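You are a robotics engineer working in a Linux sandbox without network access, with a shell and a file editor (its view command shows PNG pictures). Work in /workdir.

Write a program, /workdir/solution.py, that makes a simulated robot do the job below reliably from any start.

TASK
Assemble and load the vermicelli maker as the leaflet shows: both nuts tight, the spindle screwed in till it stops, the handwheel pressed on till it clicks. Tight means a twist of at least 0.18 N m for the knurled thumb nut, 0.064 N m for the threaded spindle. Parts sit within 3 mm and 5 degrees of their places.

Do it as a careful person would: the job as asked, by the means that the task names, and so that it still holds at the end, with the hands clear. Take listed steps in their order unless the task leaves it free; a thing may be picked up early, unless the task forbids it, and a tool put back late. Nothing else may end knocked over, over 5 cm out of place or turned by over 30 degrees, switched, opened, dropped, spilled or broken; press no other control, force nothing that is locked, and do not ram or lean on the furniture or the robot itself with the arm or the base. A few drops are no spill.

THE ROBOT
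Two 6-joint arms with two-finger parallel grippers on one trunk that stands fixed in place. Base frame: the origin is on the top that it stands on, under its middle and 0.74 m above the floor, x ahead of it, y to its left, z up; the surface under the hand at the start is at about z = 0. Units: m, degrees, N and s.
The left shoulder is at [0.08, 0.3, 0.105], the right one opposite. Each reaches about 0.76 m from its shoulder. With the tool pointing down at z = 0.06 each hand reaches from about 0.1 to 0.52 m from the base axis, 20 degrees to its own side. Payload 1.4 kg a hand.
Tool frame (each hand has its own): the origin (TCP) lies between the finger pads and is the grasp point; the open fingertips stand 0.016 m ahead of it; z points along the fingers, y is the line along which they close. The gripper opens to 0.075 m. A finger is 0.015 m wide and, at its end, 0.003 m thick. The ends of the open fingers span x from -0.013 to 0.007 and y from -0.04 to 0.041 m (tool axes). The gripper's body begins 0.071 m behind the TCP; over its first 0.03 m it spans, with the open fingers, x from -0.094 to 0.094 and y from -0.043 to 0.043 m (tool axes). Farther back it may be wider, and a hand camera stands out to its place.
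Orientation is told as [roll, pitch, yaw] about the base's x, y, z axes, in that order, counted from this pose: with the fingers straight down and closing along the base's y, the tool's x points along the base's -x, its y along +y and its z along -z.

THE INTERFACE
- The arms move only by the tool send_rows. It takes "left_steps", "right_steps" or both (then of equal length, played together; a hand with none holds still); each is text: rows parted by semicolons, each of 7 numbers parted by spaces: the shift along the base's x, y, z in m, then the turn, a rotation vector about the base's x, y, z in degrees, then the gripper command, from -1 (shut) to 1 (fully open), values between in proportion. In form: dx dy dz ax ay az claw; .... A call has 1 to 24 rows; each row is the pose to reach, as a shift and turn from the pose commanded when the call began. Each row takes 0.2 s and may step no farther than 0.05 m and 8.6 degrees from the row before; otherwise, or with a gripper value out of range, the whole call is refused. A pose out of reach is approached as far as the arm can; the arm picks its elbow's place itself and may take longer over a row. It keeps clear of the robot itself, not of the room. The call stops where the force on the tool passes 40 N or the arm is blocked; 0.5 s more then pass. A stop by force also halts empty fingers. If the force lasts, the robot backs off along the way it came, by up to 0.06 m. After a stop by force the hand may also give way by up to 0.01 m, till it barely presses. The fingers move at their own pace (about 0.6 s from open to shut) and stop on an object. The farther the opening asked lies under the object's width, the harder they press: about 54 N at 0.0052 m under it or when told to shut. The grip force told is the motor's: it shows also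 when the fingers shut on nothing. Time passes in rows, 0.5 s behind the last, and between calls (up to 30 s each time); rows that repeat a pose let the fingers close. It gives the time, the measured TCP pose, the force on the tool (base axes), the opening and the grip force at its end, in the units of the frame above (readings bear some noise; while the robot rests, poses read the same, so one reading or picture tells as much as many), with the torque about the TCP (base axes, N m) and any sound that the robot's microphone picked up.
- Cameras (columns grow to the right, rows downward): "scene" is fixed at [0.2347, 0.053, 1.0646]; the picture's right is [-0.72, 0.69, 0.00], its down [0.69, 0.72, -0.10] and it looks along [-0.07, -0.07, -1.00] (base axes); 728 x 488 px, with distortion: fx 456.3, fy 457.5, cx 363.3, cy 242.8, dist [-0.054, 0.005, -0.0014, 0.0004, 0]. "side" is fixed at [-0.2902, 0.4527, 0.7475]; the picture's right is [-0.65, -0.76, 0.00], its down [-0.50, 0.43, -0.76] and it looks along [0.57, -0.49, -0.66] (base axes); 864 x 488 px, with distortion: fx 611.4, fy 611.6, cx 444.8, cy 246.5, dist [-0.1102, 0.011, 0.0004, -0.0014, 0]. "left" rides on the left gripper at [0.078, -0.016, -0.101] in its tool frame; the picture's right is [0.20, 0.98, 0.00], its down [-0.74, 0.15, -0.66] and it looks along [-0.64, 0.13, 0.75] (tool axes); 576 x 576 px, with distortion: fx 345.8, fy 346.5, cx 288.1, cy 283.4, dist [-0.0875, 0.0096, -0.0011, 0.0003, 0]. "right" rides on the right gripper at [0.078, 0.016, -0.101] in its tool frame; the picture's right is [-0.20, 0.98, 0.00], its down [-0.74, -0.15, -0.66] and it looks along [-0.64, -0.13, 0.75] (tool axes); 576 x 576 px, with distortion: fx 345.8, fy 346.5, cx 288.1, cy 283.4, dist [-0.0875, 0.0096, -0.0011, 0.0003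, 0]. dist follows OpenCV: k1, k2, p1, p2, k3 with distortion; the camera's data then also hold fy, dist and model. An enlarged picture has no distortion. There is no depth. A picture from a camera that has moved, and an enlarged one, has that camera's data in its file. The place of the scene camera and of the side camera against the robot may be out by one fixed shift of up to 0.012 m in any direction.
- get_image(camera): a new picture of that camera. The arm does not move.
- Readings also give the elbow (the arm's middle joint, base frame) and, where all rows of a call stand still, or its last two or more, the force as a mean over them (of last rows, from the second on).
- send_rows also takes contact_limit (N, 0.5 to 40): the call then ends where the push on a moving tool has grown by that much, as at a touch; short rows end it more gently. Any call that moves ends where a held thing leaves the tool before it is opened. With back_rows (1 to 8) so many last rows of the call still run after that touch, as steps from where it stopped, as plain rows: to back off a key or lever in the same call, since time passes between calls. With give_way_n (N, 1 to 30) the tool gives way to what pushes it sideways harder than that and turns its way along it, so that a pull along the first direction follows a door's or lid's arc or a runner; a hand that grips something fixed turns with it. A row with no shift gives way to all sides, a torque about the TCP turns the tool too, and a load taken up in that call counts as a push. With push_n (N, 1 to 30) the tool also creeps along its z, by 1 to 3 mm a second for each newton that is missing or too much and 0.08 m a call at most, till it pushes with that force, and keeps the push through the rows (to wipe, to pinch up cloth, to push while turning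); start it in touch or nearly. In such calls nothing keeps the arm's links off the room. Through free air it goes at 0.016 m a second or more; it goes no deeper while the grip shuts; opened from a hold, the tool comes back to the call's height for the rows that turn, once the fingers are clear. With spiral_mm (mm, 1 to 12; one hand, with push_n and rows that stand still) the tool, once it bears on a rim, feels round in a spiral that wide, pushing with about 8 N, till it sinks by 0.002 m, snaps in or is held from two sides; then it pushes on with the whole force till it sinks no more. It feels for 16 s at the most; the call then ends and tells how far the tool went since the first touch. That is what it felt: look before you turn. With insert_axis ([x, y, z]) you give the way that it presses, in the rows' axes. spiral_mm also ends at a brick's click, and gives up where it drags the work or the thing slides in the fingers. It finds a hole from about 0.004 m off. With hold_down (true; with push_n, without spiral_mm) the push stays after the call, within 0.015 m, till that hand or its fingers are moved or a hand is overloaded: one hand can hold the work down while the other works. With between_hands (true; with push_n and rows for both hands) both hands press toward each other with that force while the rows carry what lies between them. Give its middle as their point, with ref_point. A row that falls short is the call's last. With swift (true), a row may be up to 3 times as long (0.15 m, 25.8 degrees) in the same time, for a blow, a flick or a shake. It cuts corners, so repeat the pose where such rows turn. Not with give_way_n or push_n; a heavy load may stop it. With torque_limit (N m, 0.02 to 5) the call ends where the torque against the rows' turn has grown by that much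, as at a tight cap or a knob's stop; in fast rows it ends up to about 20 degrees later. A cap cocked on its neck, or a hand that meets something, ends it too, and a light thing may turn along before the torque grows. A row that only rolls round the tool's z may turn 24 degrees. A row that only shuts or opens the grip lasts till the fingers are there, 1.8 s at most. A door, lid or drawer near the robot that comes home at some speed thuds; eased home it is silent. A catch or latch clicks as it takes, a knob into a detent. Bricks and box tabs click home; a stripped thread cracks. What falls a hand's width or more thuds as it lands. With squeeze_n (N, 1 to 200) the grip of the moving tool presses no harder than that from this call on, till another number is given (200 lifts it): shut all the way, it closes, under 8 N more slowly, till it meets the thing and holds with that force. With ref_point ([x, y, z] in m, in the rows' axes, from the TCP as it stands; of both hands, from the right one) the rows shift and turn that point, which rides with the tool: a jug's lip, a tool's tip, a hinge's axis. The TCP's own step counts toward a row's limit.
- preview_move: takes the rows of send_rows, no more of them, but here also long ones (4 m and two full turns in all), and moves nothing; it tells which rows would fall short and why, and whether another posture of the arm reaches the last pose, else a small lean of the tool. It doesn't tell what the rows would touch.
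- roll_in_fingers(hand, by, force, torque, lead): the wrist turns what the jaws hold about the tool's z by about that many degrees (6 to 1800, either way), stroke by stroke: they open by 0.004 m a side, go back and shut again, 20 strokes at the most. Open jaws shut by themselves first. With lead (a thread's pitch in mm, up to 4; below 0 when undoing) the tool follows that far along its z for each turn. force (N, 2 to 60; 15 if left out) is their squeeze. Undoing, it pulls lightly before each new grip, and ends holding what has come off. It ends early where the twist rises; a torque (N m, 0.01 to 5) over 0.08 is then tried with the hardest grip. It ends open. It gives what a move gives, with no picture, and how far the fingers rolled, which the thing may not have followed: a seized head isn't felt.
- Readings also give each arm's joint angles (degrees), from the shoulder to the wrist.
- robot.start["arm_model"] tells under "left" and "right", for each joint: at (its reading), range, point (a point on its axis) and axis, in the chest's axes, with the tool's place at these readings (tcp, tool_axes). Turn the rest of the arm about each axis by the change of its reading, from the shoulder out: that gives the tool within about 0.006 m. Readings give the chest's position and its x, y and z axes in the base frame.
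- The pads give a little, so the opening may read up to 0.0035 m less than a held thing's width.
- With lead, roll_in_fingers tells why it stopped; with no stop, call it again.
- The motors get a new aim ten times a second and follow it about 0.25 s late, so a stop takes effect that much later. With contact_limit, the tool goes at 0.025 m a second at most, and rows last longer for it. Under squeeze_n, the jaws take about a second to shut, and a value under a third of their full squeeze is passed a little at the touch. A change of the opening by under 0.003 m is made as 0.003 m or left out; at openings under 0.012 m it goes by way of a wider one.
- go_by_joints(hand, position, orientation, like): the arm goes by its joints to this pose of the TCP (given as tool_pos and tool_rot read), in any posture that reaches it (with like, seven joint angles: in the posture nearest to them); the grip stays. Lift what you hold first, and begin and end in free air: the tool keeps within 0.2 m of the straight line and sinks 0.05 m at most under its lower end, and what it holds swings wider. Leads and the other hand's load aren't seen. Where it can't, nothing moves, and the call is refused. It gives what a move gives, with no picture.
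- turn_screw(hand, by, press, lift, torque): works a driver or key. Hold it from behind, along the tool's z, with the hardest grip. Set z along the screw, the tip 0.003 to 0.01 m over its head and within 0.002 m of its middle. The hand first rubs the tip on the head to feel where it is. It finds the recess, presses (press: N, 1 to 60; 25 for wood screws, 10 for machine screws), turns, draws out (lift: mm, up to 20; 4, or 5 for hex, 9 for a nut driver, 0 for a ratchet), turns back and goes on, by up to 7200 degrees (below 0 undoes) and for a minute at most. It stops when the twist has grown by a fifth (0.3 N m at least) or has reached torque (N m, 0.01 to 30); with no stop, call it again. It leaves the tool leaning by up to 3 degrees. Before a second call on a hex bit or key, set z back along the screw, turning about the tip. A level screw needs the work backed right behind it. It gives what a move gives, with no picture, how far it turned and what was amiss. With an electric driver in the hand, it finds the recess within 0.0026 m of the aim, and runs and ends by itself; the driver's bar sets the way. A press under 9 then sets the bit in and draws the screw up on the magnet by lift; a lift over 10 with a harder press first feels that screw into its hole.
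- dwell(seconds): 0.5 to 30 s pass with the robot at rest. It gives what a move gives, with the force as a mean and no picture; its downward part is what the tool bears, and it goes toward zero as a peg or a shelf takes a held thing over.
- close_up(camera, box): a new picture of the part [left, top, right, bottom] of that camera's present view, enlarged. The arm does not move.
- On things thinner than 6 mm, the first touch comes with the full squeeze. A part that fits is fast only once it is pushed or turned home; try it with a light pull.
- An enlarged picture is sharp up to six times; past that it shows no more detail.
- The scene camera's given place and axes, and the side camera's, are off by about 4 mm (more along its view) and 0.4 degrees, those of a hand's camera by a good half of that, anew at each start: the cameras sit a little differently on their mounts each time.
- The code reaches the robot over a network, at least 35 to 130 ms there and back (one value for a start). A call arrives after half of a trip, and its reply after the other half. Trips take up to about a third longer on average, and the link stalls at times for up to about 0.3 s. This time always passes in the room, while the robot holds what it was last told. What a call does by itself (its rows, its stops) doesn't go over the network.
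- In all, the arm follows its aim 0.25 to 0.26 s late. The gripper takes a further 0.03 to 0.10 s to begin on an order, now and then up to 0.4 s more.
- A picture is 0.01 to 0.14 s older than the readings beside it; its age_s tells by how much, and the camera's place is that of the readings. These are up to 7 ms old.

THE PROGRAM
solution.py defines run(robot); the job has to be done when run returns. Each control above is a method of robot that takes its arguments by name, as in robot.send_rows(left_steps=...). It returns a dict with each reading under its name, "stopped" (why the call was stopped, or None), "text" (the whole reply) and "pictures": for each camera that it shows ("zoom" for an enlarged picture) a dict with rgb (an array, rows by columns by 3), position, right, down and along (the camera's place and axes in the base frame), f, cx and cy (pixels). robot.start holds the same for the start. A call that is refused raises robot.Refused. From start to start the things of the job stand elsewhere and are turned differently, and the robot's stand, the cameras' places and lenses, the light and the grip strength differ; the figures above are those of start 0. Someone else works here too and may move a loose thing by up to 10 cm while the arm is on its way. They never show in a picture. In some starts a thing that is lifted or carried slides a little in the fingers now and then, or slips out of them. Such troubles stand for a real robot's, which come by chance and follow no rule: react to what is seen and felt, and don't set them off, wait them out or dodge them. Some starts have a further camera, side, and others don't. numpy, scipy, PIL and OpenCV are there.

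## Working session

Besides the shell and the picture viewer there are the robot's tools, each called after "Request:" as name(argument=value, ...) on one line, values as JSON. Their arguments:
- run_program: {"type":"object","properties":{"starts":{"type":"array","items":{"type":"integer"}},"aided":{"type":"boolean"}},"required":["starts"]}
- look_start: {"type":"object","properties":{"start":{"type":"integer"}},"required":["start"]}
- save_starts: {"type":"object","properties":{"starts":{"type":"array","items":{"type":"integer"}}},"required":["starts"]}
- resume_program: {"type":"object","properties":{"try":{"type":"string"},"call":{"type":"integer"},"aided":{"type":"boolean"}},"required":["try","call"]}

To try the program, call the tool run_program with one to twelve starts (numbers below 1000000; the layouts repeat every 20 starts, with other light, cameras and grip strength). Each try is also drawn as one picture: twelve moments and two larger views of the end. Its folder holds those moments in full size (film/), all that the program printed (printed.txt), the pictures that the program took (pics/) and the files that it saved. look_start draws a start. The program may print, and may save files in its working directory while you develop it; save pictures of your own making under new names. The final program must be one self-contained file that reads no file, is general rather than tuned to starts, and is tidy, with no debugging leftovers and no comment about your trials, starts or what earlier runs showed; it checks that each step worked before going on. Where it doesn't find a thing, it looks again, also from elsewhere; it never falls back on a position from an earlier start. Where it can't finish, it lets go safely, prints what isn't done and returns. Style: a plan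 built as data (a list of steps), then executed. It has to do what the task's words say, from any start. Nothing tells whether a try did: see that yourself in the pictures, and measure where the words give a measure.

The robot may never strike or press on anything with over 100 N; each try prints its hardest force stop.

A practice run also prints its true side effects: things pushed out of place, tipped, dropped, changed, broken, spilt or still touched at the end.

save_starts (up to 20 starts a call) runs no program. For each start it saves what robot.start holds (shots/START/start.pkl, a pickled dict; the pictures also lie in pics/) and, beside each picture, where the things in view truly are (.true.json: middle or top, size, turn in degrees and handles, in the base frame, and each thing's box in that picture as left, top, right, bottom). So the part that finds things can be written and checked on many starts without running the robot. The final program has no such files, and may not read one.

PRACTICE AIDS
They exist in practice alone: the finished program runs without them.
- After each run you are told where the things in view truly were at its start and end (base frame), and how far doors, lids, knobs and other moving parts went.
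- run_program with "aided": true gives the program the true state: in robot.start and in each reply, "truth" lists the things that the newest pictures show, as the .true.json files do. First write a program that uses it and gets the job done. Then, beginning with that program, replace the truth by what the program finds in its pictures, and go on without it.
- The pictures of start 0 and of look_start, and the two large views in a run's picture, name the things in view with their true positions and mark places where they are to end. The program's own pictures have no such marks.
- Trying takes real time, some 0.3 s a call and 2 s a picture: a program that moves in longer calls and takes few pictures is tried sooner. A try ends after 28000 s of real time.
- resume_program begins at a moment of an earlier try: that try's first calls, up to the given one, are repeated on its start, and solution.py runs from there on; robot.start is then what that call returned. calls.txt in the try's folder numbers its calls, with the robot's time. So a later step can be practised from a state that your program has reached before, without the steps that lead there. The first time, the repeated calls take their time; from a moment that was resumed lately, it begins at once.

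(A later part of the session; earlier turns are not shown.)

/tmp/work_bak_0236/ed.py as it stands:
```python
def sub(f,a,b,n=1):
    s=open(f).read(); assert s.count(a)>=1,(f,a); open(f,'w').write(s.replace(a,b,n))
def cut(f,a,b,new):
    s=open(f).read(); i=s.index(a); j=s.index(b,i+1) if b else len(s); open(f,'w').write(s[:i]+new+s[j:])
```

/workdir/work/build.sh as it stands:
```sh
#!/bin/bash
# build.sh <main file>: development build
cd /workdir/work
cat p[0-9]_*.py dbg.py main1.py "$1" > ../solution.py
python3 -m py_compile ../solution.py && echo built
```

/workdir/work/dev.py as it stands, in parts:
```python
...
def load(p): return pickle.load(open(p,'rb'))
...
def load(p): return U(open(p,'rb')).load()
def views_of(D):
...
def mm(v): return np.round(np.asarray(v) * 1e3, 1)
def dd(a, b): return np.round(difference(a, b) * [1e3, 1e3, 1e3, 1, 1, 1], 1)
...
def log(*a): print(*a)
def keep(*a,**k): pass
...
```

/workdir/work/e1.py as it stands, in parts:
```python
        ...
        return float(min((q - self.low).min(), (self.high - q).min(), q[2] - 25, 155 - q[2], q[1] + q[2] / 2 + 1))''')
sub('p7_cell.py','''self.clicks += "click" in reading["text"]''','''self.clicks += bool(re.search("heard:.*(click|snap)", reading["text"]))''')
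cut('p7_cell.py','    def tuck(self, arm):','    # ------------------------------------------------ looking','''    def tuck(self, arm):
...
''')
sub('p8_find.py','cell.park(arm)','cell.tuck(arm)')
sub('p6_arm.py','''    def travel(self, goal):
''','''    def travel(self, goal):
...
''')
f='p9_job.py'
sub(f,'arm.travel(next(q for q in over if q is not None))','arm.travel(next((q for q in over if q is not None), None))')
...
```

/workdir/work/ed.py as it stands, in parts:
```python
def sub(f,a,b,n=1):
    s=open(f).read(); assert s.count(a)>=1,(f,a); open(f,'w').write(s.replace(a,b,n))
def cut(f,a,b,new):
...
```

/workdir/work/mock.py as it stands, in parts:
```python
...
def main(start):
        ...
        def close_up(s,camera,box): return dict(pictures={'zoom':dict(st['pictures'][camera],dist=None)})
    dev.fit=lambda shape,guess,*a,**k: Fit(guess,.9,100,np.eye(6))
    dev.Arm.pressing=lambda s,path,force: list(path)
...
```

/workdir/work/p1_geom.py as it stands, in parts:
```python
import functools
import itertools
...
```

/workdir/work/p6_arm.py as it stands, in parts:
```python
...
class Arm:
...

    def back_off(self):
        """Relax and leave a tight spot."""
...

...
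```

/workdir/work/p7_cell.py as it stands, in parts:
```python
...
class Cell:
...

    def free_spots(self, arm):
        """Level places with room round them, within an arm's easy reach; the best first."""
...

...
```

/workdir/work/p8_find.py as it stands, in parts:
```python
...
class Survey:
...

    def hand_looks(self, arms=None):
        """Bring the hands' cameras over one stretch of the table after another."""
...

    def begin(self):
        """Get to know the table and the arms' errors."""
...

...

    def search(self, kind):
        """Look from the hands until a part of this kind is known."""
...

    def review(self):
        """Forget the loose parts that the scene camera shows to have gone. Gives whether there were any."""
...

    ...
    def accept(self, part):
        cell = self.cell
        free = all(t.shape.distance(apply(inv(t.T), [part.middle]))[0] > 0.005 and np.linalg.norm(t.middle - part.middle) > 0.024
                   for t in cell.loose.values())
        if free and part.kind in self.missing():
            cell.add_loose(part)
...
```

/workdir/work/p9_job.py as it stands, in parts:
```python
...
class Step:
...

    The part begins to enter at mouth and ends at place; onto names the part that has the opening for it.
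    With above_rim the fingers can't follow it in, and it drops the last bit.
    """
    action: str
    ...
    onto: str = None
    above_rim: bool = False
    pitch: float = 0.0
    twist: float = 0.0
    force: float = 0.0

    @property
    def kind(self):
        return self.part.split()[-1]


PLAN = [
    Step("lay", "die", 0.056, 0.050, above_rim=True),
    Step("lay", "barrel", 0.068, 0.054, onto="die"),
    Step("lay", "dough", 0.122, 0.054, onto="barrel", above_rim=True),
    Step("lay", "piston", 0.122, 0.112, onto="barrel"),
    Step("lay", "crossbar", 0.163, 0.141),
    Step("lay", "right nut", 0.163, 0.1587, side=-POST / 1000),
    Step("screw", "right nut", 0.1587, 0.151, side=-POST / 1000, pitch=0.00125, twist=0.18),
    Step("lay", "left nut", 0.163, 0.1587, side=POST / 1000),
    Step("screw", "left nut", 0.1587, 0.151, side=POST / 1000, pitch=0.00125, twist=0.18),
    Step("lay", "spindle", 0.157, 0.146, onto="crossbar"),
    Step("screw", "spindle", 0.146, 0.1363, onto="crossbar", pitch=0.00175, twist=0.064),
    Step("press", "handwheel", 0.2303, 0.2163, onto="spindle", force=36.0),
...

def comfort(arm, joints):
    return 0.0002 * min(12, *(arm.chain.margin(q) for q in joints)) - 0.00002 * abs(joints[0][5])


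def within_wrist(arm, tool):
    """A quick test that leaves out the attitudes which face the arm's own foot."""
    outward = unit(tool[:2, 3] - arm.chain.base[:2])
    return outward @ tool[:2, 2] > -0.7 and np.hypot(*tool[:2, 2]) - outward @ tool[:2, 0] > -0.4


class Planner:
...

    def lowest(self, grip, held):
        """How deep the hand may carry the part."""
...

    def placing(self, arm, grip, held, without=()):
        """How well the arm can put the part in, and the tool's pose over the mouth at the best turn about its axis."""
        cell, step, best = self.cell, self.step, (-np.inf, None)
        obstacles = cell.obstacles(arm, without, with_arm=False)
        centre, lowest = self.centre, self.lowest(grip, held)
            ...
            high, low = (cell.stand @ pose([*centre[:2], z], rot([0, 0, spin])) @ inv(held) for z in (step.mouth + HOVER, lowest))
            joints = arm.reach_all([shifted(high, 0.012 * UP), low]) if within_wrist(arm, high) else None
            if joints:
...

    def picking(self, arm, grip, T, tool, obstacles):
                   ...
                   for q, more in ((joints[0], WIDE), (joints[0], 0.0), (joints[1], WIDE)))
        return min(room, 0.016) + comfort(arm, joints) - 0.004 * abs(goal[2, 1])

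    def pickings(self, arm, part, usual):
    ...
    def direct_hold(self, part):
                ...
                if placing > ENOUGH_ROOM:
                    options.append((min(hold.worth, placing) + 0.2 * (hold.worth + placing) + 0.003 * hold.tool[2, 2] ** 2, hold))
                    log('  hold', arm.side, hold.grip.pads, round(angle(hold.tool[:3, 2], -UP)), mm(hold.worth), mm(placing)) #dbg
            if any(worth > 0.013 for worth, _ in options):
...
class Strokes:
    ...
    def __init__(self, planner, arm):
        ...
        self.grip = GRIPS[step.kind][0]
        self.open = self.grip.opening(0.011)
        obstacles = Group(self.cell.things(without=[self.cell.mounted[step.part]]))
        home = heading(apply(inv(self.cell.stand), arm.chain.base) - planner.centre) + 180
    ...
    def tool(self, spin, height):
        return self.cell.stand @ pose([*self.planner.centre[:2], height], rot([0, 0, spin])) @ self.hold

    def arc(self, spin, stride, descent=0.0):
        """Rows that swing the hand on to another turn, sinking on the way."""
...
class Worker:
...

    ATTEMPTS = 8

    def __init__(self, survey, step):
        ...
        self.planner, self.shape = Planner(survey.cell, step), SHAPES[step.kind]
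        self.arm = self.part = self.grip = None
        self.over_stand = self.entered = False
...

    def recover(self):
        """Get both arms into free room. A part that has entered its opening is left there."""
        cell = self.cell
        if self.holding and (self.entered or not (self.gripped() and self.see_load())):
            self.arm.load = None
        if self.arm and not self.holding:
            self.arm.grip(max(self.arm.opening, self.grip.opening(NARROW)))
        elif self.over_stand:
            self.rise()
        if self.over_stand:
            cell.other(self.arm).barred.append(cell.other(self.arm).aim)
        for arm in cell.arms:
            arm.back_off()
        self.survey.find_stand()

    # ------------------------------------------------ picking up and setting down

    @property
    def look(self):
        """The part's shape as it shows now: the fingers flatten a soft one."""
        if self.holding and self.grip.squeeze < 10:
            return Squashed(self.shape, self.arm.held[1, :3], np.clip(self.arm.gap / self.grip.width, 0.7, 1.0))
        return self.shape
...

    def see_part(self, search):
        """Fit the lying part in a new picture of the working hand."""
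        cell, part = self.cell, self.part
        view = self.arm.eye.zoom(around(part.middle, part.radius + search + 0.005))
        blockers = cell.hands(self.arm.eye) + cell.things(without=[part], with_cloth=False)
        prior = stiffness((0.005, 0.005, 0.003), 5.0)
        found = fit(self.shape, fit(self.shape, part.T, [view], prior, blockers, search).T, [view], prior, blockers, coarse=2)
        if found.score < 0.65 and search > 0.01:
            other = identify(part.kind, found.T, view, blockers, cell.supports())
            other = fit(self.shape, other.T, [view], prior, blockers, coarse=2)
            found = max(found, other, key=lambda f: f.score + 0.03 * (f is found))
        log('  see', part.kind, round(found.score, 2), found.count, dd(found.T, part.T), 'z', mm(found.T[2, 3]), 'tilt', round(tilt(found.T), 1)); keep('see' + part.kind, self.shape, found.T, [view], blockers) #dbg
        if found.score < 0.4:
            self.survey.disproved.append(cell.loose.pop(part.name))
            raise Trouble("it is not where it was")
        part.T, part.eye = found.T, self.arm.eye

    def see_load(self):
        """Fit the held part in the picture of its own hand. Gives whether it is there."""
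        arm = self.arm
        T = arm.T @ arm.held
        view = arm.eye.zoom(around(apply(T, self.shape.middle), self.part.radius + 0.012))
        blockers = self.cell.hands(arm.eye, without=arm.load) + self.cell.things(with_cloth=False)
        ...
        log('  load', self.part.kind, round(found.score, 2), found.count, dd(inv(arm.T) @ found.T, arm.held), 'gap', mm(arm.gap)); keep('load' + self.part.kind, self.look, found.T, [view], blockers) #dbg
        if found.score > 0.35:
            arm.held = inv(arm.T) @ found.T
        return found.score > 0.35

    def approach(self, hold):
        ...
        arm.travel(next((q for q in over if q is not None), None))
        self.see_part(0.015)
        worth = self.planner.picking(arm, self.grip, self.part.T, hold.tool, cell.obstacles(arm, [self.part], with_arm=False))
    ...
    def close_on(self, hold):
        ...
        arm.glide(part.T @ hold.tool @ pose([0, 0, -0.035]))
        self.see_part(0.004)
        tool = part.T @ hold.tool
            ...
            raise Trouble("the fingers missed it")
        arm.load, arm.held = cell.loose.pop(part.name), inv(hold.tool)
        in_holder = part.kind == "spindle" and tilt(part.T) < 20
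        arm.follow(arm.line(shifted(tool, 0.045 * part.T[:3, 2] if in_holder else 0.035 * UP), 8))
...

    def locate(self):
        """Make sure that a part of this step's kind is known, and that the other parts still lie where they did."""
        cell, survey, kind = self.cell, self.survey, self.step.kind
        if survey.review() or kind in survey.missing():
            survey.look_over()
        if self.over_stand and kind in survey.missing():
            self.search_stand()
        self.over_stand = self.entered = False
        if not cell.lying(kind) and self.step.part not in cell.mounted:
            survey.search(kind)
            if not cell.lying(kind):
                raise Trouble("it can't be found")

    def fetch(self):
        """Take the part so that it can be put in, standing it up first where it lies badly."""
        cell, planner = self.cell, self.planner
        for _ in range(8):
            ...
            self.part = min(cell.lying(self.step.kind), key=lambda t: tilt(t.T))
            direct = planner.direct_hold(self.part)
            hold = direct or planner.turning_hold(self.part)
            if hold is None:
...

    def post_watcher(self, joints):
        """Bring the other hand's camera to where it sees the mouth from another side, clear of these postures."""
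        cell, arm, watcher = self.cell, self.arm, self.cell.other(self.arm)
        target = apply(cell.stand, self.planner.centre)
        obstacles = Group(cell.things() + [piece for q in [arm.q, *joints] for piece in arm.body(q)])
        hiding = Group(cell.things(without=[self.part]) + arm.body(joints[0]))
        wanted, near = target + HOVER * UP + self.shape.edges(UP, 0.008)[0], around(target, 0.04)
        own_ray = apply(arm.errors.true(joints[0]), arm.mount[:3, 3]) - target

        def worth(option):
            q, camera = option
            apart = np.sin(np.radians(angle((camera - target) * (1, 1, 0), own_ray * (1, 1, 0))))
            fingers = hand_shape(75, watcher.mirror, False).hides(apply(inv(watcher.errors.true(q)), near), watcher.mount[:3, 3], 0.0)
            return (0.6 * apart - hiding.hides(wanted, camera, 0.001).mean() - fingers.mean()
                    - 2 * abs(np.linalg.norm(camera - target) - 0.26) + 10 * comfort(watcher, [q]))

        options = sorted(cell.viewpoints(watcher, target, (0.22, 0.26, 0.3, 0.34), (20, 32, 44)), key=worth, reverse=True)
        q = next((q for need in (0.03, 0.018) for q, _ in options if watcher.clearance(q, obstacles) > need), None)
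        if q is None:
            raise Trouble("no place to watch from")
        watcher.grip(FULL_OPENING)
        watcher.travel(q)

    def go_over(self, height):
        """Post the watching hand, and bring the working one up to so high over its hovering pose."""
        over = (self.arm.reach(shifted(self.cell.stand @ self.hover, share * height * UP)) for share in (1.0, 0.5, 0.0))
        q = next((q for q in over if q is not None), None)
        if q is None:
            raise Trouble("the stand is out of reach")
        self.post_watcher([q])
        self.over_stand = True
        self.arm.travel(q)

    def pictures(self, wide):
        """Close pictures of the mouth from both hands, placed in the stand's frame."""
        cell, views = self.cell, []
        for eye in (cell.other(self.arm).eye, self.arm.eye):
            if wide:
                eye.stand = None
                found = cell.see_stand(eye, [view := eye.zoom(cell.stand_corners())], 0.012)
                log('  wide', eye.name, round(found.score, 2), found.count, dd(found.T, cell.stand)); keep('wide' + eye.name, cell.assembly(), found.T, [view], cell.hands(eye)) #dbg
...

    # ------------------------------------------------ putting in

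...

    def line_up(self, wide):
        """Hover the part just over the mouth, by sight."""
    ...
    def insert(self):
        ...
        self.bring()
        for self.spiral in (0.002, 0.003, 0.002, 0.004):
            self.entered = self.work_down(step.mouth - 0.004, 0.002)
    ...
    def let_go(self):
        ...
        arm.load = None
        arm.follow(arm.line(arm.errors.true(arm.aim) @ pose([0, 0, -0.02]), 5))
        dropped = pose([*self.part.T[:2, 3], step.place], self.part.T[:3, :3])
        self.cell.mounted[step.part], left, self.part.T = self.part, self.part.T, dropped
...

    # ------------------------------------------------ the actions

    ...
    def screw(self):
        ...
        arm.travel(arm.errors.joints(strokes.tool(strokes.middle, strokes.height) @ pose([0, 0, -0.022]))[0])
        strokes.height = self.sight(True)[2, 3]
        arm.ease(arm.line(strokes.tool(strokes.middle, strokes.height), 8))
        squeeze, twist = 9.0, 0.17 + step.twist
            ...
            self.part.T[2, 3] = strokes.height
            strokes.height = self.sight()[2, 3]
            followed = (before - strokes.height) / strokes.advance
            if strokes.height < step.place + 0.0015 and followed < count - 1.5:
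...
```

View /workdir/work/a.png

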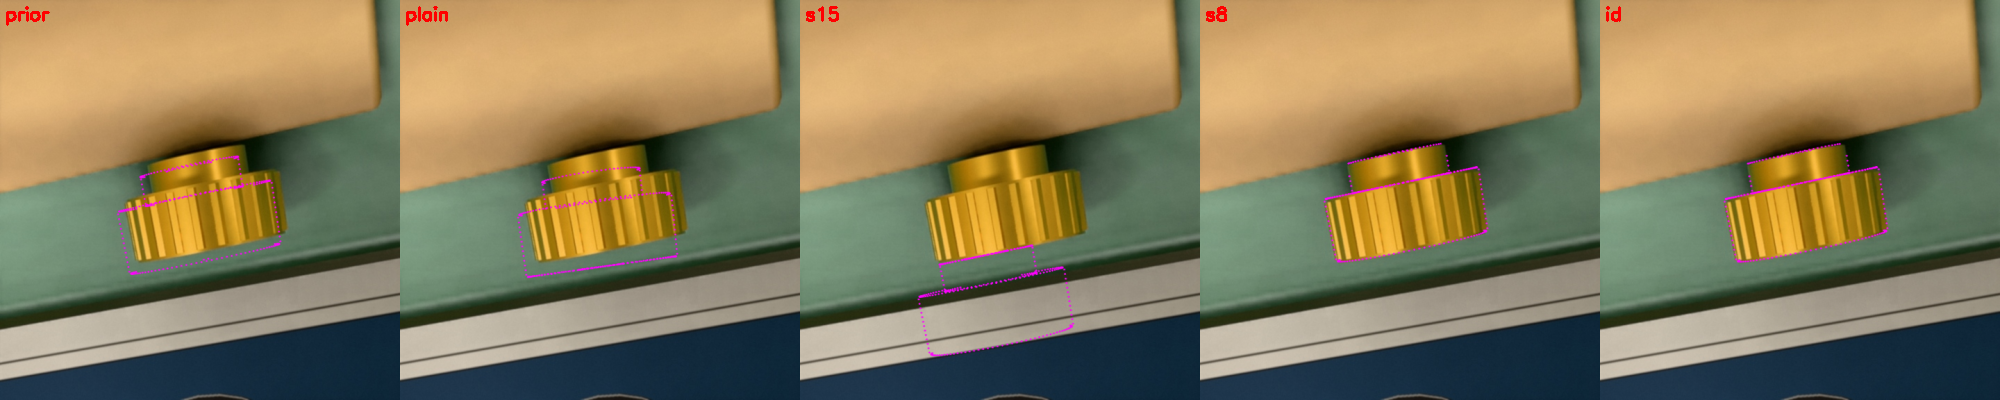

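```bash
cd /workdir/work; python3 - <<'E'
from ed import *
f='p9_job.py'
# ---- plan
sub(f,'''    With above_rim the fingers can't follow it in, and it drops the last bit.
''','''    With above_rim the fingers can't follow it in, and it drops the last bit. play is how far it can lie off centre.
''')
sub(f,'''    above_rim: bool = False
''','''    above_rim: bool = False
    play: float = 0.0
''')
sub(f,'0.050, above_rim=True)','0.050, above_rim=True, play=0.0006)')
sub(f,'0.054, onto="die")','0.054, onto="die", play=0.0008)')
sub(f,'onto="barrel", above_rim=True)','onto="barrel", above_rim=True, play=0.002)')
sub(f,'0.112, onto="barrel")','0.112, onto="barrel", play=0.001)')
sub(f,'0.163, 0.141)','0.163, 0.141, play=0.0009)')
# ---- planner
cut(f,'def comfort','def within_wrist','''def comfort(arm, joints):
    """A little worth (m) for postures that keep away from the joints' ends."""
    margin = min(arm.chain.margin(q) for q in joints)
    return 0.0002 * min(margin, 12) + 0.0007 * min(margin - 6, 0) - 0.00002 * abs(joints[0][5])


''')
cut(f,'    @property\n    def centre','    def lowest','''    @property
    def centre(self):
        """Where the opening for the part is, in the stand's frame."""
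        step, under = self.step, self.cell.mounted.get(self.step.onto)
        return np.array([*((0.0, step.side) if under is None else under.T[:2, 3]), step.mouth])

    def near_centre(self, position, within):
        """A position, drawn sideways to within so much of the opening's axis."""
        off = position[:2] - self.centre[:2]
        return np.array([*(self.centre[:2] + unit(off) * min(np.linalg.norm(off), within)), position[2]])

''')
sub(f,'''    def placing(self, arm, grip, held, without=()):
        """How well the arm can put the part in, and the tool's pose over the mouth at the best turn about its axis."""
        cell, step, best = self.cell, self.step, (-np.inf, None)
''','''    def placing(self, arm, grip, held, without=()):
        """How well the arm can put the part in, and the tool's pose over the mouth at the best turn about its axis."""
        cell, step, best, reserve = self.cell, self.step, (-np.inf, None), 0.0 if arm.load else 0.012
''')
sub(f,'arm.reach_all([shifted(high, 0.012 * UP), low])','arm.reach_all([shifted(high, reserve * UP), low])')
sub(f,'''        return min(room, 0.016) + comfort(arm, joints) - 0.004 * abs(goal[2, 1])
''','''        sights = apply(T, around(self.shape.middle, 0.008))
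        hidden = obstacles.hides(sights, apply(goal @ pose([0, 0, -0.035]), arm.mount[:3, 3]), 0.0).mean() if room > ENOUGH_ROOM else 0.0
        return min(room, 0.016) + comfort(arm, joints) - 0.004 * abs(goal[2, 1]) - 0.005 * hidden
''')
sub(f,'''                    options.append((min(hold.worth, placing) + 0.2 * (hold.worth + placing) + 0.003 * hold.tool[2, 2] ** 2, hold))
''','''                    end_on = max(1 - angle(apply(hold.tool, arm.mount[:3, 3]), UP) / 30, 0)
                    manner = 0.003 * hold.tool[2, 2] ** 2 - 0.006 * end_on
                    options.append((min(hold.worth, placing) + 0.2 * (hold.worth + placing) + manner, hold))
''')
# ---- strokes follow the measured axis
sub(f,'''        self.open = self.grip.opening(0.011)
''','''        self.open, self.axis = self.grip.opening(0.011), planner.centre[:2]
''')
sub(f,'pose([*self.planner.centre[:2], height], rot([0, 0, spin])) @ self.hold','pose([*self.axis, height], rot([0, 0, spin])) @ self.hold')
sub(f,'''    def arc(self, spin''','''    def aim_at(self, T):
        """Take the thread's axis and the part's height from where the part was seen."""
        foot = self.planner.near_centre(T[:3, 3], 0.002)
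        self.axis, self.height = foot[:2], foot[2]

    def arc(self, spin''')
# ---- worker
sub(f,'ATTEMPTS = 8','ATTEMPTS = 10')
cut(f,'        if self.arm and not self.holding:','        if self.over_stand:\n            cell.other','''        if self.arm and not self.holding:
            self.arm.grip(max(self.arm.opening, self.grip.opening(NARROW)))
        elif self.holding and np.hypot(*(self.carried[:2, 3] - self.planner.centre[:2])) < 0.02:
            with contextlib.suppress(Trouble):
                self.rise()
''')
sub(f,'np.clip(self.arm.gap / self.grip.width, 0.7, 1.0)','np.clip((self.arm.gap + 0.0007) / self.grip.width, 0.7, 1.0)')
cut(f,'    def see_part(self','    def see_load','''    def see_part(self, search):
        """Fit the lying part in a new picture of the working hand."""
        cell, part = self.cell, self.part
        view = self.arm.eye.zoom(around(part.middle, part.radius + search + 0.005))
        blockers = cell.hands(self.arm.eye) + cell.things(without=[part], with_cloth=False)
        prior = stiffness((0.005, 0.005, 0.003), 5.0)

        def best(guesses):
            return max((fit(self.shape, T, [view], prior, blockers, coarse=2) for T in guesses), key=lambda f: f.score)

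        found = best(fit(self.shape, part.T, [view], prior, blockers, share * search).T for share in (0.3, 0.6, 1.0))
        if found.score < 0.6 and found.count > 25:
            other = best(identify(part.kind, T, view, blockers, cell.supports()).T for T in (part.T, found.T))
            found = max(found, other, key=lambda f: f.score + 0.03 * (f is found))
        log('  see', part.kind, round(found.score, 2), found.count, dd(found.T, part.T), 'z', mm(found.T[2, 3]), 'tilt', round(tilt(found.T), 1)); keep('see' + part.kind, self.shape, found.T, [view], blockers) #dbg
        if found.count > 25:
            if found.score < 0.45:
                self.survey.disproved.append(cell.loose.pop(part.name))
                raise Trouble("it is not where it was")
            part.T, part.eye = found.T, self.arm.eye

''')
sub(f,'''        if found.score > 0.35:
            arm.held = inv(arm.T) @ found.T
        return found.score > 0.35
''','''        if found.score > 0.35 and found.count > 25:
            arm.held = inv(arm.T) @ found.T
        return found.score > 0.35 or found.count <= 25
''')
sub(f,'"""Fit the held part in the picture of its own hand. Gives whether it is there."""','"""Fit the held part in the picture of its own hand. Gives whether it is there, or hidden from the camera."""')
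sub(f,'self.see_part(0.015)','self.see_part(0.016)')
sub(f,'self.see_part(0.004)','self.see_part(0.007)')
cut(f,'    def locate(self):','    def fetch','''    def locate(self):
        """Make sure that a part of this step's kind is known, and that the other parts still lie where they did."""
        cell, survey, kind = self.cell, self.survey, self.step.kind
        if self.over_stand:
            self.search_stand()
        self.over_stand = self.entered = False
        if self.step.part in cell.mounted:
            return
        if survey.review() or kind in survey.missing():
            survey.look_over()
        if not cell.lying(kind):
            survey.search(kind, self.last_seen)
        if not cell.lying(kind):
            raise Trouble("it can't be found")

''')
sub(f,'''            direct = planner.direct_hold(self.part)
''','''            self.last_seen = self.part.middle
            direct = planner.direct_hold(self.part)
''')
sub(f,'self.arm = self.part = self.grip = None','self.arm = self.part = self.grip = self.last_seen = None')
cut(f,'    def post_watcher','    # ------------------------------------------------ putting in','''    def post_watcher(self, joints):
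        """Bring the other hand's camera to where it sees the mouth from another side, clear of these postures."""
        cell, arm, watcher = self.cell, self.arm, self.cell.other(self.arm)
        target, corners = apply(cell.stand, self.planner.centre), cell.stand_corners()
        obstacles = Group(cell.things() + [piece for q in [arm.q, *joints] for piece in arm.body(q)])
        hiding = Group(cell.things(without=[self.part]) + arm.body(joints[0]))
        wanted, near = target + HOVER * UP + self.shape.edges(UP, 0.008)[0], around(target, 0.04)
        own_ray = apply(arm.errors.true(joints[0]), arm.mount[:3, 3]) - target

        def worth(option):
            q, camera = option
            tool = watcher.errors.true(q)
            apart = np.sin(np.radians(angle((camera - target) * (1, 1, 0), own_ray * (1, 1, 0))))
            fingers = hand_shape(75, watcher.mirror, False).hides(apply(inv(tool), near), watcher.mount[:3, 3], 0.0)
            in_picture = watcher.eye.first.inside(watcher.eye.pixels(corners, tool @ watcher.mount))
            return (0.6 * apart + 0.3 * in_picture.mean() - hiding.hides(wanted, camera, 0.001).mean() - fingers.mean()
                    - 2 * abs(np.linalg.norm(camera - target) - 0.26) + 10 * comfort(watcher, [q]))

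        options = sorted(cell.viewpoints(watcher, target, (0.22, 0.26, 0.3, 0.34), (20, 32, 44)), key=worth, reverse=True)
        q = next((q for need in (0.03, 0.018) for q, _ in options if watcher.clearance(q, obstacles) > need), None)
        if q is None:
            raise Trouble("no place to watch from")
        watcher.grip(FULL_OPENING)
        watcher.travel(q)

    def go_over(self, height):
        """Bring the working hand up to so high over its hovering pose, and post the watching one."""
        over = (self.arm.reach(shifted(self.cell.stand @ self.hover, share * height * UP)) for share in (1.0, 0.5, 0.0))
        self.cell.tuck(self.cell.other(self.arm))
        self.arm.travel(next((q for q in over if q is not None), None))
        self.over_stand = True
        self.post_watcher([self.arm.q])

    def pictures(self, wide):
        """Close pictures of the mouth from both hands, placed in the stand's frame."""
        cell, views, doubtful = self.cell, [], [] if self.holding else [self.part]
        for eye in (cell.other(self.arm).eye, self.arm.eye):
            if wide:
                eye.stand = None
                view = eye.zoom(cell.stand_corners())
                found = cell.see_stand(eye, [view], 0.012, without=doubtful)
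                log('  wide', eye.name, round(found.score, 2), found.count, dd(found.T, cell.stand)); keep('wide' + eye.name, cell.assembly(doubtful), found.T, [view], cell.hands(eye)) #dbg
                if found.score < 0.4:
                    raise Trouble("the stand is not where it was")
                eye.stand = found.T
            middle = apply(eye.stand, self.planner.centre + 0.25 * self.shape.high[2] * UP)
            view = eye.zoom(around(middle, max(0.045, self.part.radius + 0.012)))
            found = cell.see_stand(eye, [view], loose=(0.001, 0.15, 0.3), without=doubtful)
            log('  near', eye.name, round(found.score, 2), found.count, dd(found.T, eye.stand)); keep('near' + eye.name, cell.assembly(doubtful), found.T, [view], cell.hands(eye)) #dbg
            if found.score < 0.45 and not wide:
                return self.pictures(True)
            eye.stand, view.T = found.T, inv(found.T) @ view.T
            views.append(view)
        cell.stand = self.arm.eye.stand
        return views

    def measure(self, views, guesses, lean=4.0, search=0.0):
        """The best fit of the part in the pictures, in the stand's frame; lean is how far it may lean off the guesses."""
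        cell, arm, prior = self.cell, self.arm, stiffness(0.003, (lean, lean, 4.0))
        hand = hand_shape(round(arm.gap * 1000), arm.mirror, False), inv(cell.stand) @ arm.T
        blockers = [(cell.assembly(without=[self.part]), np.eye(4)), hand]
        fits = [fit(self.look, T, views, prior, blockers) for T in guesses]
        fits += [fit(self.look, guesses[0], views, prior, blockers, search)] if search else []
        found = fit(self.look, max(fits, key=lambda f: f.score).T, views, prior, blockers, coarse=2)
        log('  part', round(found.score, 2), getattr(found, 'each', ''), found.count, dd(found.T, guesses[0]), 'at', mm(found.T[:3, 3] - self.planner.centre), 'tilt', round(tilt(found.T), 1), len(guesses)); keep('part' + self.part.kind, self.look, found.T, views, blockers) #dbg
        return found

    def sight(self, wide=False):
        """Measure with both hand cameras where the part is in the stand's frame."""
        arm, views = self.arm, self.pictures(wide)
        guess = self.carried if self.holding else self.part.T
        doubt = unit(guess[:3, 3] - views[1].eye) if self.holding else UP
        found = self.measure(views, [guess], 4.0 if self.holding else 0.3)
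        if wide or found.score < 0.65:
            guesses = [shifted(guess, k * doubt) for k in (0, -0.008, -0.004, -0.002, 0.002, 0.004, 0.008)]
            found = max(found, self.measure(views, guesses, 4.0 if self.holding else 0.3, 0.006), key=lambda f: f.score)
        if found.score < 0.35:
            raise Trouble("it is lost from sight")
        if self.holding:
            arm.held = inv(arm.T) @ self.cell.stand @ found.T
        self.part.T = found.T if self.holding else pose(self.planner.near_centre(found.T[:3, 3], self.step.play))
        return found.T

    def see_seated(self, wide, need):
        """Look at a part that was let go at the mouth, and count it as mounted if it sits in its place.

        Gives the fit that it has where it lies otherwise.
        """
        step, centre = self.step, self.planner.centre
        self.part.T = place = pose([*centre[:2], step.place])
        views = self.pictures(wide)
        seated = self.measure(views, [place] + [shifted(place, 0.002 * rot([0, 0, yaw])[:, 0]) for yaw in range(0, 360, 60)], 0.02)
        other = seated
        if seated.score < 0.6:
            higher = [pose([*centre[:2], z]) for z in np.linspace(step.place, step.mouth, 4)]
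            other = self.measure(views, higher + [turned(higher[-1], by * rot([0, 0, yaw])[:, 0]) for by in (12, 25) for yaw in range(0, 360, 60)])

        def in_place(found):
            off = found.T[:3, 3] - place[:3, 3]
            return np.hypot(*off[:2]) < 0.0045 and abs(off[2]) < 0.0025 and tilt(found.T) < 6

        fits = in_place(seated) and seated.score > need and (in_place(other) or other.score < seated.score + 0.1)
        if self.clicked if step.force else fits:
            self.part.T = levelled(seated.T, self.planner.near_centre(np.append(seated.T[:2, 3], step.place), step.play))
            self.cell.mounted[step.part] = self.part
        return other

    def search_stand(self):
        """Look for a part that was let go at the mouth: it may be in its place or lie askew there."""
        self.arm.grip(FULL_OPENING)
        self.go_over(0.03)
        found = self.see_seated(True, 0.3 if self.entered else 0.5)
        if self.step.part not in self.cell.mounted and found.score > 0.55:
            self.part.T = self.cell.stand @ found.T
            self.cell.add_loose(self.part)

''')
cut(f,'    @property\n    def height','    def line_up','''    @property
    def carried(self):
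        """The held part's pose in the stand's frame, by the arm's readings."""
        return inv(self.cell.stand) @ self.arm.T @ self.arm.held

    @property
    def height(self):
        return self.carried[2, 3]

    def tool_for(self, height):
        """The tool's pose that has the held part upright over the mouth, its foot at this height."""
        T = levelled(self.carried, [*self.planner.centre[:2], height])
        if self.step.kind == "crossbar":
            T = turned(T, [0, 0, -wrap(heading(T[:3, 0]), 180)])
        return self.cell.stand @ T @ inv(self.arm.held)

''')
sub(f,'for self.spiral in (0.002, 0.003, 0.002, 0.004):','for self.spiral in (0.002, 0.003, 0.004, 0.005):')
cut(f,'        dropped = pose([*self.part.T[:2, 3]','    # ------------------------------------------------ the actions','''        self.see_seated(False, 0.35)
        if step.part not in self.cell.mounted:
            raise Trouble("it is not in its place")

''')
sub(f,'''        strokes.height = self.sight(True)[2, 3]
''','''        strokes.aim_at(self.sight(True))
''')
sub(f,'''            strokes.height = self.sight()[2, 3]
''','''            strokes.aim_at(self.sight())
''')
sub('p1_geom.py','import functools','import contextlib\nimport functools')
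# ---- survey
f='p8_find.py'
cut(f,'    def hand_looks','    def begin','''    def hand_looks(self, arms=None, near=None):
        """Bring the hands' cameras over one stretch of the table after another, first of all near a place."""
        cell = self.cell
        looks = [(arm, (x, -arm.mirror * y), (0, -20, 20)) for x, y in ((0.36, 0.42), (0.38, 0.2), (0.42, 0.0), (0.22, 0.08), (0.22, 0.45))
                 for arm in arms or cell.arms]
        if near is not None:
            arm = min(cell.arms, key=lambda a: np.linalg.norm(a.chain.base - near))
            inward = near[:2] + 0.08 * unit((arm.chain.base - near)[:2])
            looks[:0] = [(arm, near[:2], (0, -20, 20)), (arm, inward, (0, -20, 20)), (arm, near[:2], (-50, -35)), (arm, near[:2], (50, 35))]
        for arm, target, swings in looks:
            cell.tuck(cell.other(arm))
            obstacles = cell.obstacles(arm)
            options = cell.viewpoints(arm, np.append(target, 0), (0.34, 0.3), (58, 50, 68), swings)
            q = next((q for q, _ in options if arm.clearance(q, obstacles) > 0.03), None)
            if q is not None:
                arm.grip(FULL_OPENING)
                arm.travel(q)
                yield arm.eye

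''')
cut(f,'    def search(self, kind):','    def review','''    def search(self, kind, near):
        """Look from the hands until a part of this kind is plainly seen; else keep the likeliest one."""
        cell, doubtful = self.cell, []
        for eye in self.hand_looks(near=near):
            self.study(TopView([eye.whole()]), eye)
            doubtful += [cell.loose.pop(part.name) for part in cell.lying(kind) if part.score < 0.66]
            if cell.lying(kind):
                return
        if doubtful:
            cell.add_loose(max(doubtful, key=merit))

''')
sub(f,'''        free = all(t.shape.distance(apply(inv(t.T), [part.middle]))[0] > 0.005 and np.linalg.norm(t.middle - part.middle) > 0.024
                   for t in cell.loose.values())
''','''        outline = apply(part.T, part.shape.edges(UP, 0.004)[0])
        free = all(t.shape.distance(apply(inv(t.T), [part.middle]))[0] > 0.005 and np.linalg.norm(t.middle - part.middle) > 0.024
                   and t.shape.distance(apply(inv(t.T), outline)).min() > -0.0025 for t in cell.loose.values())
''')
E
grep -n "fit_in_depth\|\.information\|Fit(" p*.py mock.py; sed -i 's/Fit(guess,.9,100,np.eye(6))/Fit(guess,.9,100)/' mock.py; ./build.sh m_all.py; (timeout 280 python3 mock.py 4 | tail -4) & timeout 280 python3 mock.py 15 | tail -4; wait
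```

```text
p4_view.py:165:            return Fit(guess, 0.0, counts.sum())
p4_view.py:175:    out = Fit(T, float(np.average(on_edge, weights=np.repeat(1 / (counts + 40), counts))), counts.sum())
p4_view.py:180:def fit_in_depth(shape, guess, views, prior, blockers, eye, depths):
p9_job.py:355:        found = fit_in_depth(self.look, T, [view], prior, blockers, view.eye, (-0.005, 0, 0.005))
mock.py:35:    dev.fit=lambda shape,guess,*a,**k: Fit(guess,.9,100,np.eye(6))
built
STEP screw spindle
STEP press handwheel
the vermicelli maker is assembled and loaded
sim time 886 cpu 80
STEP screw spindle
STEP press handwheel
the vermicelli maker is assembled and loaded
sim time 920 cpu 90
```

```bash
cd /workdir/work; python3 - <<'E'
from ed import *
f='p9_job.py'
cut(f,'    def recover(self):','    # ------------------------------------------------ picking up','''    def recover(self):
        """Get both arms into free room. A part that has entered its opening is left there."""
        cell, arm = self.cell, self.arm
        if self.holding and (self.entered or not (self.gripped() and self.see_load())):
            arm.load = None
        if self.entered and self.part not in cell.loose.values():
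            self.part.T = cell.stand @ self.part.T
            cell.add_loose(self.part)
        with contextlib.suppress(Trouble):
            if arm and not self.holding:
                self.last_seen = arm.T[:3, 3] if self.last_seen is None else self.last_seen
                arm.grip(max(arm.opening, self.grip.opening(NARROW)))
                arm.draw_back(0.03)
            elif arm and np.hypot(*(self.carried[:2, 3] - self.planner.centre[:2])) < 0.02:
                self.rise()
        for arm in cell.arms:
            arm.back_off()
        self.survey.find_stand()

''')
sub(f,'''        self.over_stand = self.entered = False
        self.clicks = self.cell.clicks
''','''        self.over_stand = self.entered = False
        self.clicks, self.posts = self.cell.clicks, []
''')
sub(f,'''            self.last_seen = self.part.middle
''','''            self.last_seen = self.part.middle if self.last_seen is None else self.last_seen
''')
sub(f,'''        arm.load, arm.held = cell.loose.pop(part.name), inv(hold.tool)
''','''        arm.load, arm.held, self.last_seen = cell.loose.pop(part.name), inv(hold.tool), None
''')
sub(f,'''        """Bring the other hand's camera to where it sees the mouth from another side, clear of these postures."""
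''','''        """Bring the other hand's camera to where it sees the mouth from another side, clear of these postures.

        Places from which an attempt has been watched already count for less.
        """
''')
sub(f,'''                    - 2 * abs(np.linalg.norm(camera - target) - 0.26) + 10 * comfort(watcher, [q]))
''','''                    - 2 * abs(np.linalg.norm(camera - target) - 0.26) + 10 * comfort(watcher, [q])
                    - 0.2 * sum(np.abs(q - post).max() < 12 for post in self.posts))
''')
sub(f,'''        watcher.grip(FULL_OPENING)
        watcher.travel(q)
''','''        self.posts.append(q)
        watcher.grip(FULL_OPENING)
        watcher.travel(q)
''')
sub(f,'''        self.arm.travel(next((q for q in over if q is not None), None))
        self.over_stand = True
''','''        self.over_stand = True
        self.arm.travel(next((q for q in over if q is not None), None))
''')
sub(f,'''        self.go_over(0.03)
        found =''','''        self.go_over(0.03)
        self.cell.forget(self.part)
        found =''')
sub(f,'''        arm.follow(arm.line(arm.errors.true(arm.aim) @ pose([0, 0, -0.02]), 5))
''','''        arm.follow(arm.line(arm.errors.true(arm.aim) @ pose([0, 0, -0.02]), 5))
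''')
sub('p7_cell.py','''    def free_spots(self''','''    def forget(self, part):
        self.loose = {name: other for name, other in self.loose.items() if other is not part}

    def free_spots(self''')
sub('p6_arm.py','''    def back_off(self):''','''    def draw_back(self, by):
        """Draw the hand back along its fingers, unless that brings it nearer to something."""
        obstacles, path = self.cell.obstacles(self), self.line(self.T @ pose([0, 0, -by]), 6, self.q)
        if self.clearance(path[-1], obstacles) > min(self.clearance(self.q, obstacles), 0.02) - 0.001:
            self.follow(path)

    def back_off(self):''')
E
grep -n "loose.pop\|del cell.loose\|\.entered" p*.py
cat > t_seat.py <<'E'
from t_slack import *
def seat(step,V,B):
    place=pose([0,step.side,step.place]); pr=stiffness(.003,(.02,.02,4.)); sh=SHAPES[step.kind]
    fs=[fit(sh,T,V,pr,B) for T in [place]+[shifted(place,.002*rot([0,0,y])[:,0]) for y in range(0,360,60)]]
    F=fit(sh,max(fs,key=lambda f:f.score).T,V,pr,B,coarse=2)
    return f"{step.kind} {F.score:.2f} {F.each} {mm(F.T[:3,3]-place[:3,3])} t{tilt(F.T):.1f}"
for s in sys.argv[1:]:
  for n,step,last,f in cases(s):
    if (last or (s,n) in(('61',227),('62',264))) and step.action=='lay':
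        D=load(f);V=views_of(D);B=D['blockers']; k=PLAN.index(step); nxt=PLAN[k+1]; txt=seat(step,V,B)
        if nxt.action=='lay' and nxt.kind in('dough','piston'): txt+='   | absent '+seat(nxt,V,B+[(SHAPES[step.kind],D['T'])])
        print(s,n,txt,flush=True)
E
timeout 550 python3 t_seat.py 61 62 64 > /tmp/o1 & timeout 550 python3 t_seat.py 65 76 69 > /tmp/o2; wait; cat /tmp/o1 /tmp/o2
```

```text
p8_find.py:300:            doubtful += [cell.loose.pop(part.name) for part in cell.lying(kind) if part.score < 0.66]
p8_find.py:317:                del cell.loose[part.name]
p9_job.py:276:        self.over_stand = self.entered = False
p9_job.py:302:        if self.holding and (self.entered or not (self.gripped() and self.see_load())):
p9_job.py:304:        if self.entered and self.part not in cell.loose.values():
p9_job.py:347:                self.survey.disproved.append(cell.loose.pop(part.name))
p9_job.py:394:        arm.load, arm.held, self.last_seen = cell.loose.pop(part.name), inv(hold.tool), None
p9_job.py:420:        self.over_stand = self.entered = False
p9_job.py:446:                self.survey.disproved.append(cell.loose.pop(self.part.name))
p9_job.py:573:        found = self.see_seated(True, 0.3 if self.entered else 0.5)
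p9_job.py:652:            self.entered = self.work_down(step.mouth - 0.004, 0.002)
p9_job.py:653:            if self.entered:
61 106 die 0.85 [0.84, 0.86] [-0.3  0.1  0.2] t0.0
61 154 barrel 0.91 [0.88, 0.95] [-0.8  1.6  0.2] t0.0   | absent dough 0.03 [0, 0.03] [ 0.7  2.5 -1.1] t0.0
61 227 dough 0.67 [0.81, 0.59] [-1.   3.5 -0.3] t0.0   | absent piston 0.46 [0.35, 0.57] [-0.8  1.3  0.9] t0.0
62 141 die 0.85 [0.82, 0.88] [ 0.4 -0.1  0. ] t0.0
62 191 barrel 0.89 [0.84, 0.94] [-0.   1.5  0. ] t0.0   | absent dough 0.02 [0, 0.02] [-0.9  1.  -0.7] t0.0
62 264 dough 0.85 [0.97, 0.8] [ 1.8  1.3 -0. ] t0.0   | absent piston 0.44 [0.3, 0.57] [0.3 1.3 0.6] t0.0
62 305 dough 0.86 [0.98, 0.81] [ 1.8  1.3 -0. ] t0.0   | absent piston 0.45 [0.33, 0.56] [0.  1.3 0.7] t0.0
62 353 piston 0.65 [0.6, 0.7] [ 0.8  2.1 -0.3] t0.0
62 399 crossbar 0.85 [0.87, 0.84] [-0.8 -0.9 -0. ] t0.0
62 439 nut 0.78 [0.74, 0.81] [ 0.1  0.  -0.1] t0.0
62 531 nut 0.79 [0.74, 0.85] [-0.1  0.2  0. ] t0.0
62 627 spindle 0.64 [0.64, 0.63] [-0.7 -0.9 -0.2] t0.0
64 105 die 0.87 [0.86, 0.87] [-0.3  0.7  0. ] t0.0
64 153 barrel 0.91 [0.88, 0.94] [-1.   1.   0.1] t0.0   | absent dough 0.04 [0, 0.04] [ 1.  -0.1 -0.4] t0.0
64 206 dough 0.85 [0.98, 0.78] [ 1.2 -2.  -0.4] t0.0   | absent piston 0.43 [0.3, 0.55] [-0.1 -0.4  1. ] t0.0
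64 259 piston 0.65 [0.71, 0.6] [-1.5  0.4 -0.2] t0.0
64 300 crossbar 0.79 [0.82, 0.75] [-1.6  0.5 -0.3] t0.0
64 425 nut 0.76 [0.7, 0.82] [-1.6  1.3  0.1] t0.0
65 113 die 0.85 [0.82, 0.89] [-0.4  0.7  0. ] t0.0
65 189 barrel 0.89 [0.85, 0.92] [-0.5  0.5  0. ] t0.0   | absent dough 0.03 [0, 0.03] [ 0.4 -0.9 -0.5] t0.0
65 239 dough 0.59 [0.3, 0.78] [0.8 1.1 0.1] t0.0   | absent piston 0.24 [0.28, 0.2] [-0.4  1.9 -0.8] t0.0
65 283 piston 0.66 [0.62, 0.71] [-0.5  1.3 -0.4] t0.0
65 329 crossbar 0.82 [0.83, 0.82] [-0.5 -0.2 -0.1] t0.0
65 368 nut 0.84 [0.82, 0.87] [-0.7 -1.9 -0.1] t0.0
65 460 nut 0.77 [0.71, 0.83] [-1.5 -1.1 -0.2] t0.0
65 547 spindle 0.65 [0.65, 0.66] [-0.7 -0.9 -0.2] t0.0
76 113 die 0.82 [0.76, 0.88] [ 0.4 -0.3 -0. ] t0.0
76 161 barrel 0.86 [0.77, 0.96] [-0.1  0.1  0.1] t0.0   | absent dough 0.02 [0, 0.02] [-0.3 -0.6  0.3] t0.0
76 212 dough 0.78 [0.8, 0.77] [ 0.2  1.3 -0. ] t0.0   | absent piston 0.40 [0.32, 0.48] [ 0.1 -0.1  0.5] t0.0
76 260 piston 0.60 [0.65, 0.55] [-1.5  0.1  0.4] t0.0
76 324 crossbar 0.86 [0.88, 0.83] [-0.1  0.2 -0. ] t0.0
76 376 nut 0.80 [0.79, 0.8] [ 0.1 -0.4 -0.1] t0.0
76 493 nut 0.78 [0.78, 0.78] [1.3 0.4 0. ] t0.0
76 586 spindle 0.62 [0.63, 0.59] [-0.5 -0.4 -0.1] t0.0
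69 108 die 0.83 [0.83, 0.82] [-0.8  0.3  0.1] t0.0
69 156 barrel 0.81 [0.76, 0.86] [-1.1  0.2  0.1] t0.0   | absent dough 0.03 [0, 0.03] [ 2.6  1.6 -0.9] t0.0
69 205 dough 0.71 [0.99, 0.57] [-2.5  0.2  0. ] t0.0   | absent piston 0.45 [0.35, 0.56] [-1.1  0.1  0.7] t0.0
69 284 piston 0.66 [0.73, 0.6] [-0.5  0.3 -0.1] t0.0
69 324 crossbar 0.85 [0.81, 0.89] [-0.9  0.5  0. ] t0.0
69 401 nut 0.85 [0.79, 0.9] [-0.4 -0.4 -0. ] t0.0
69 513 nut 0.81 [0.79, 0.83] [-0.6 -0.2  0. ] t0.0
69 607 spindle 0.55 [0.46, 0.64] [-1.   0.3 -0.1] t0.0
```

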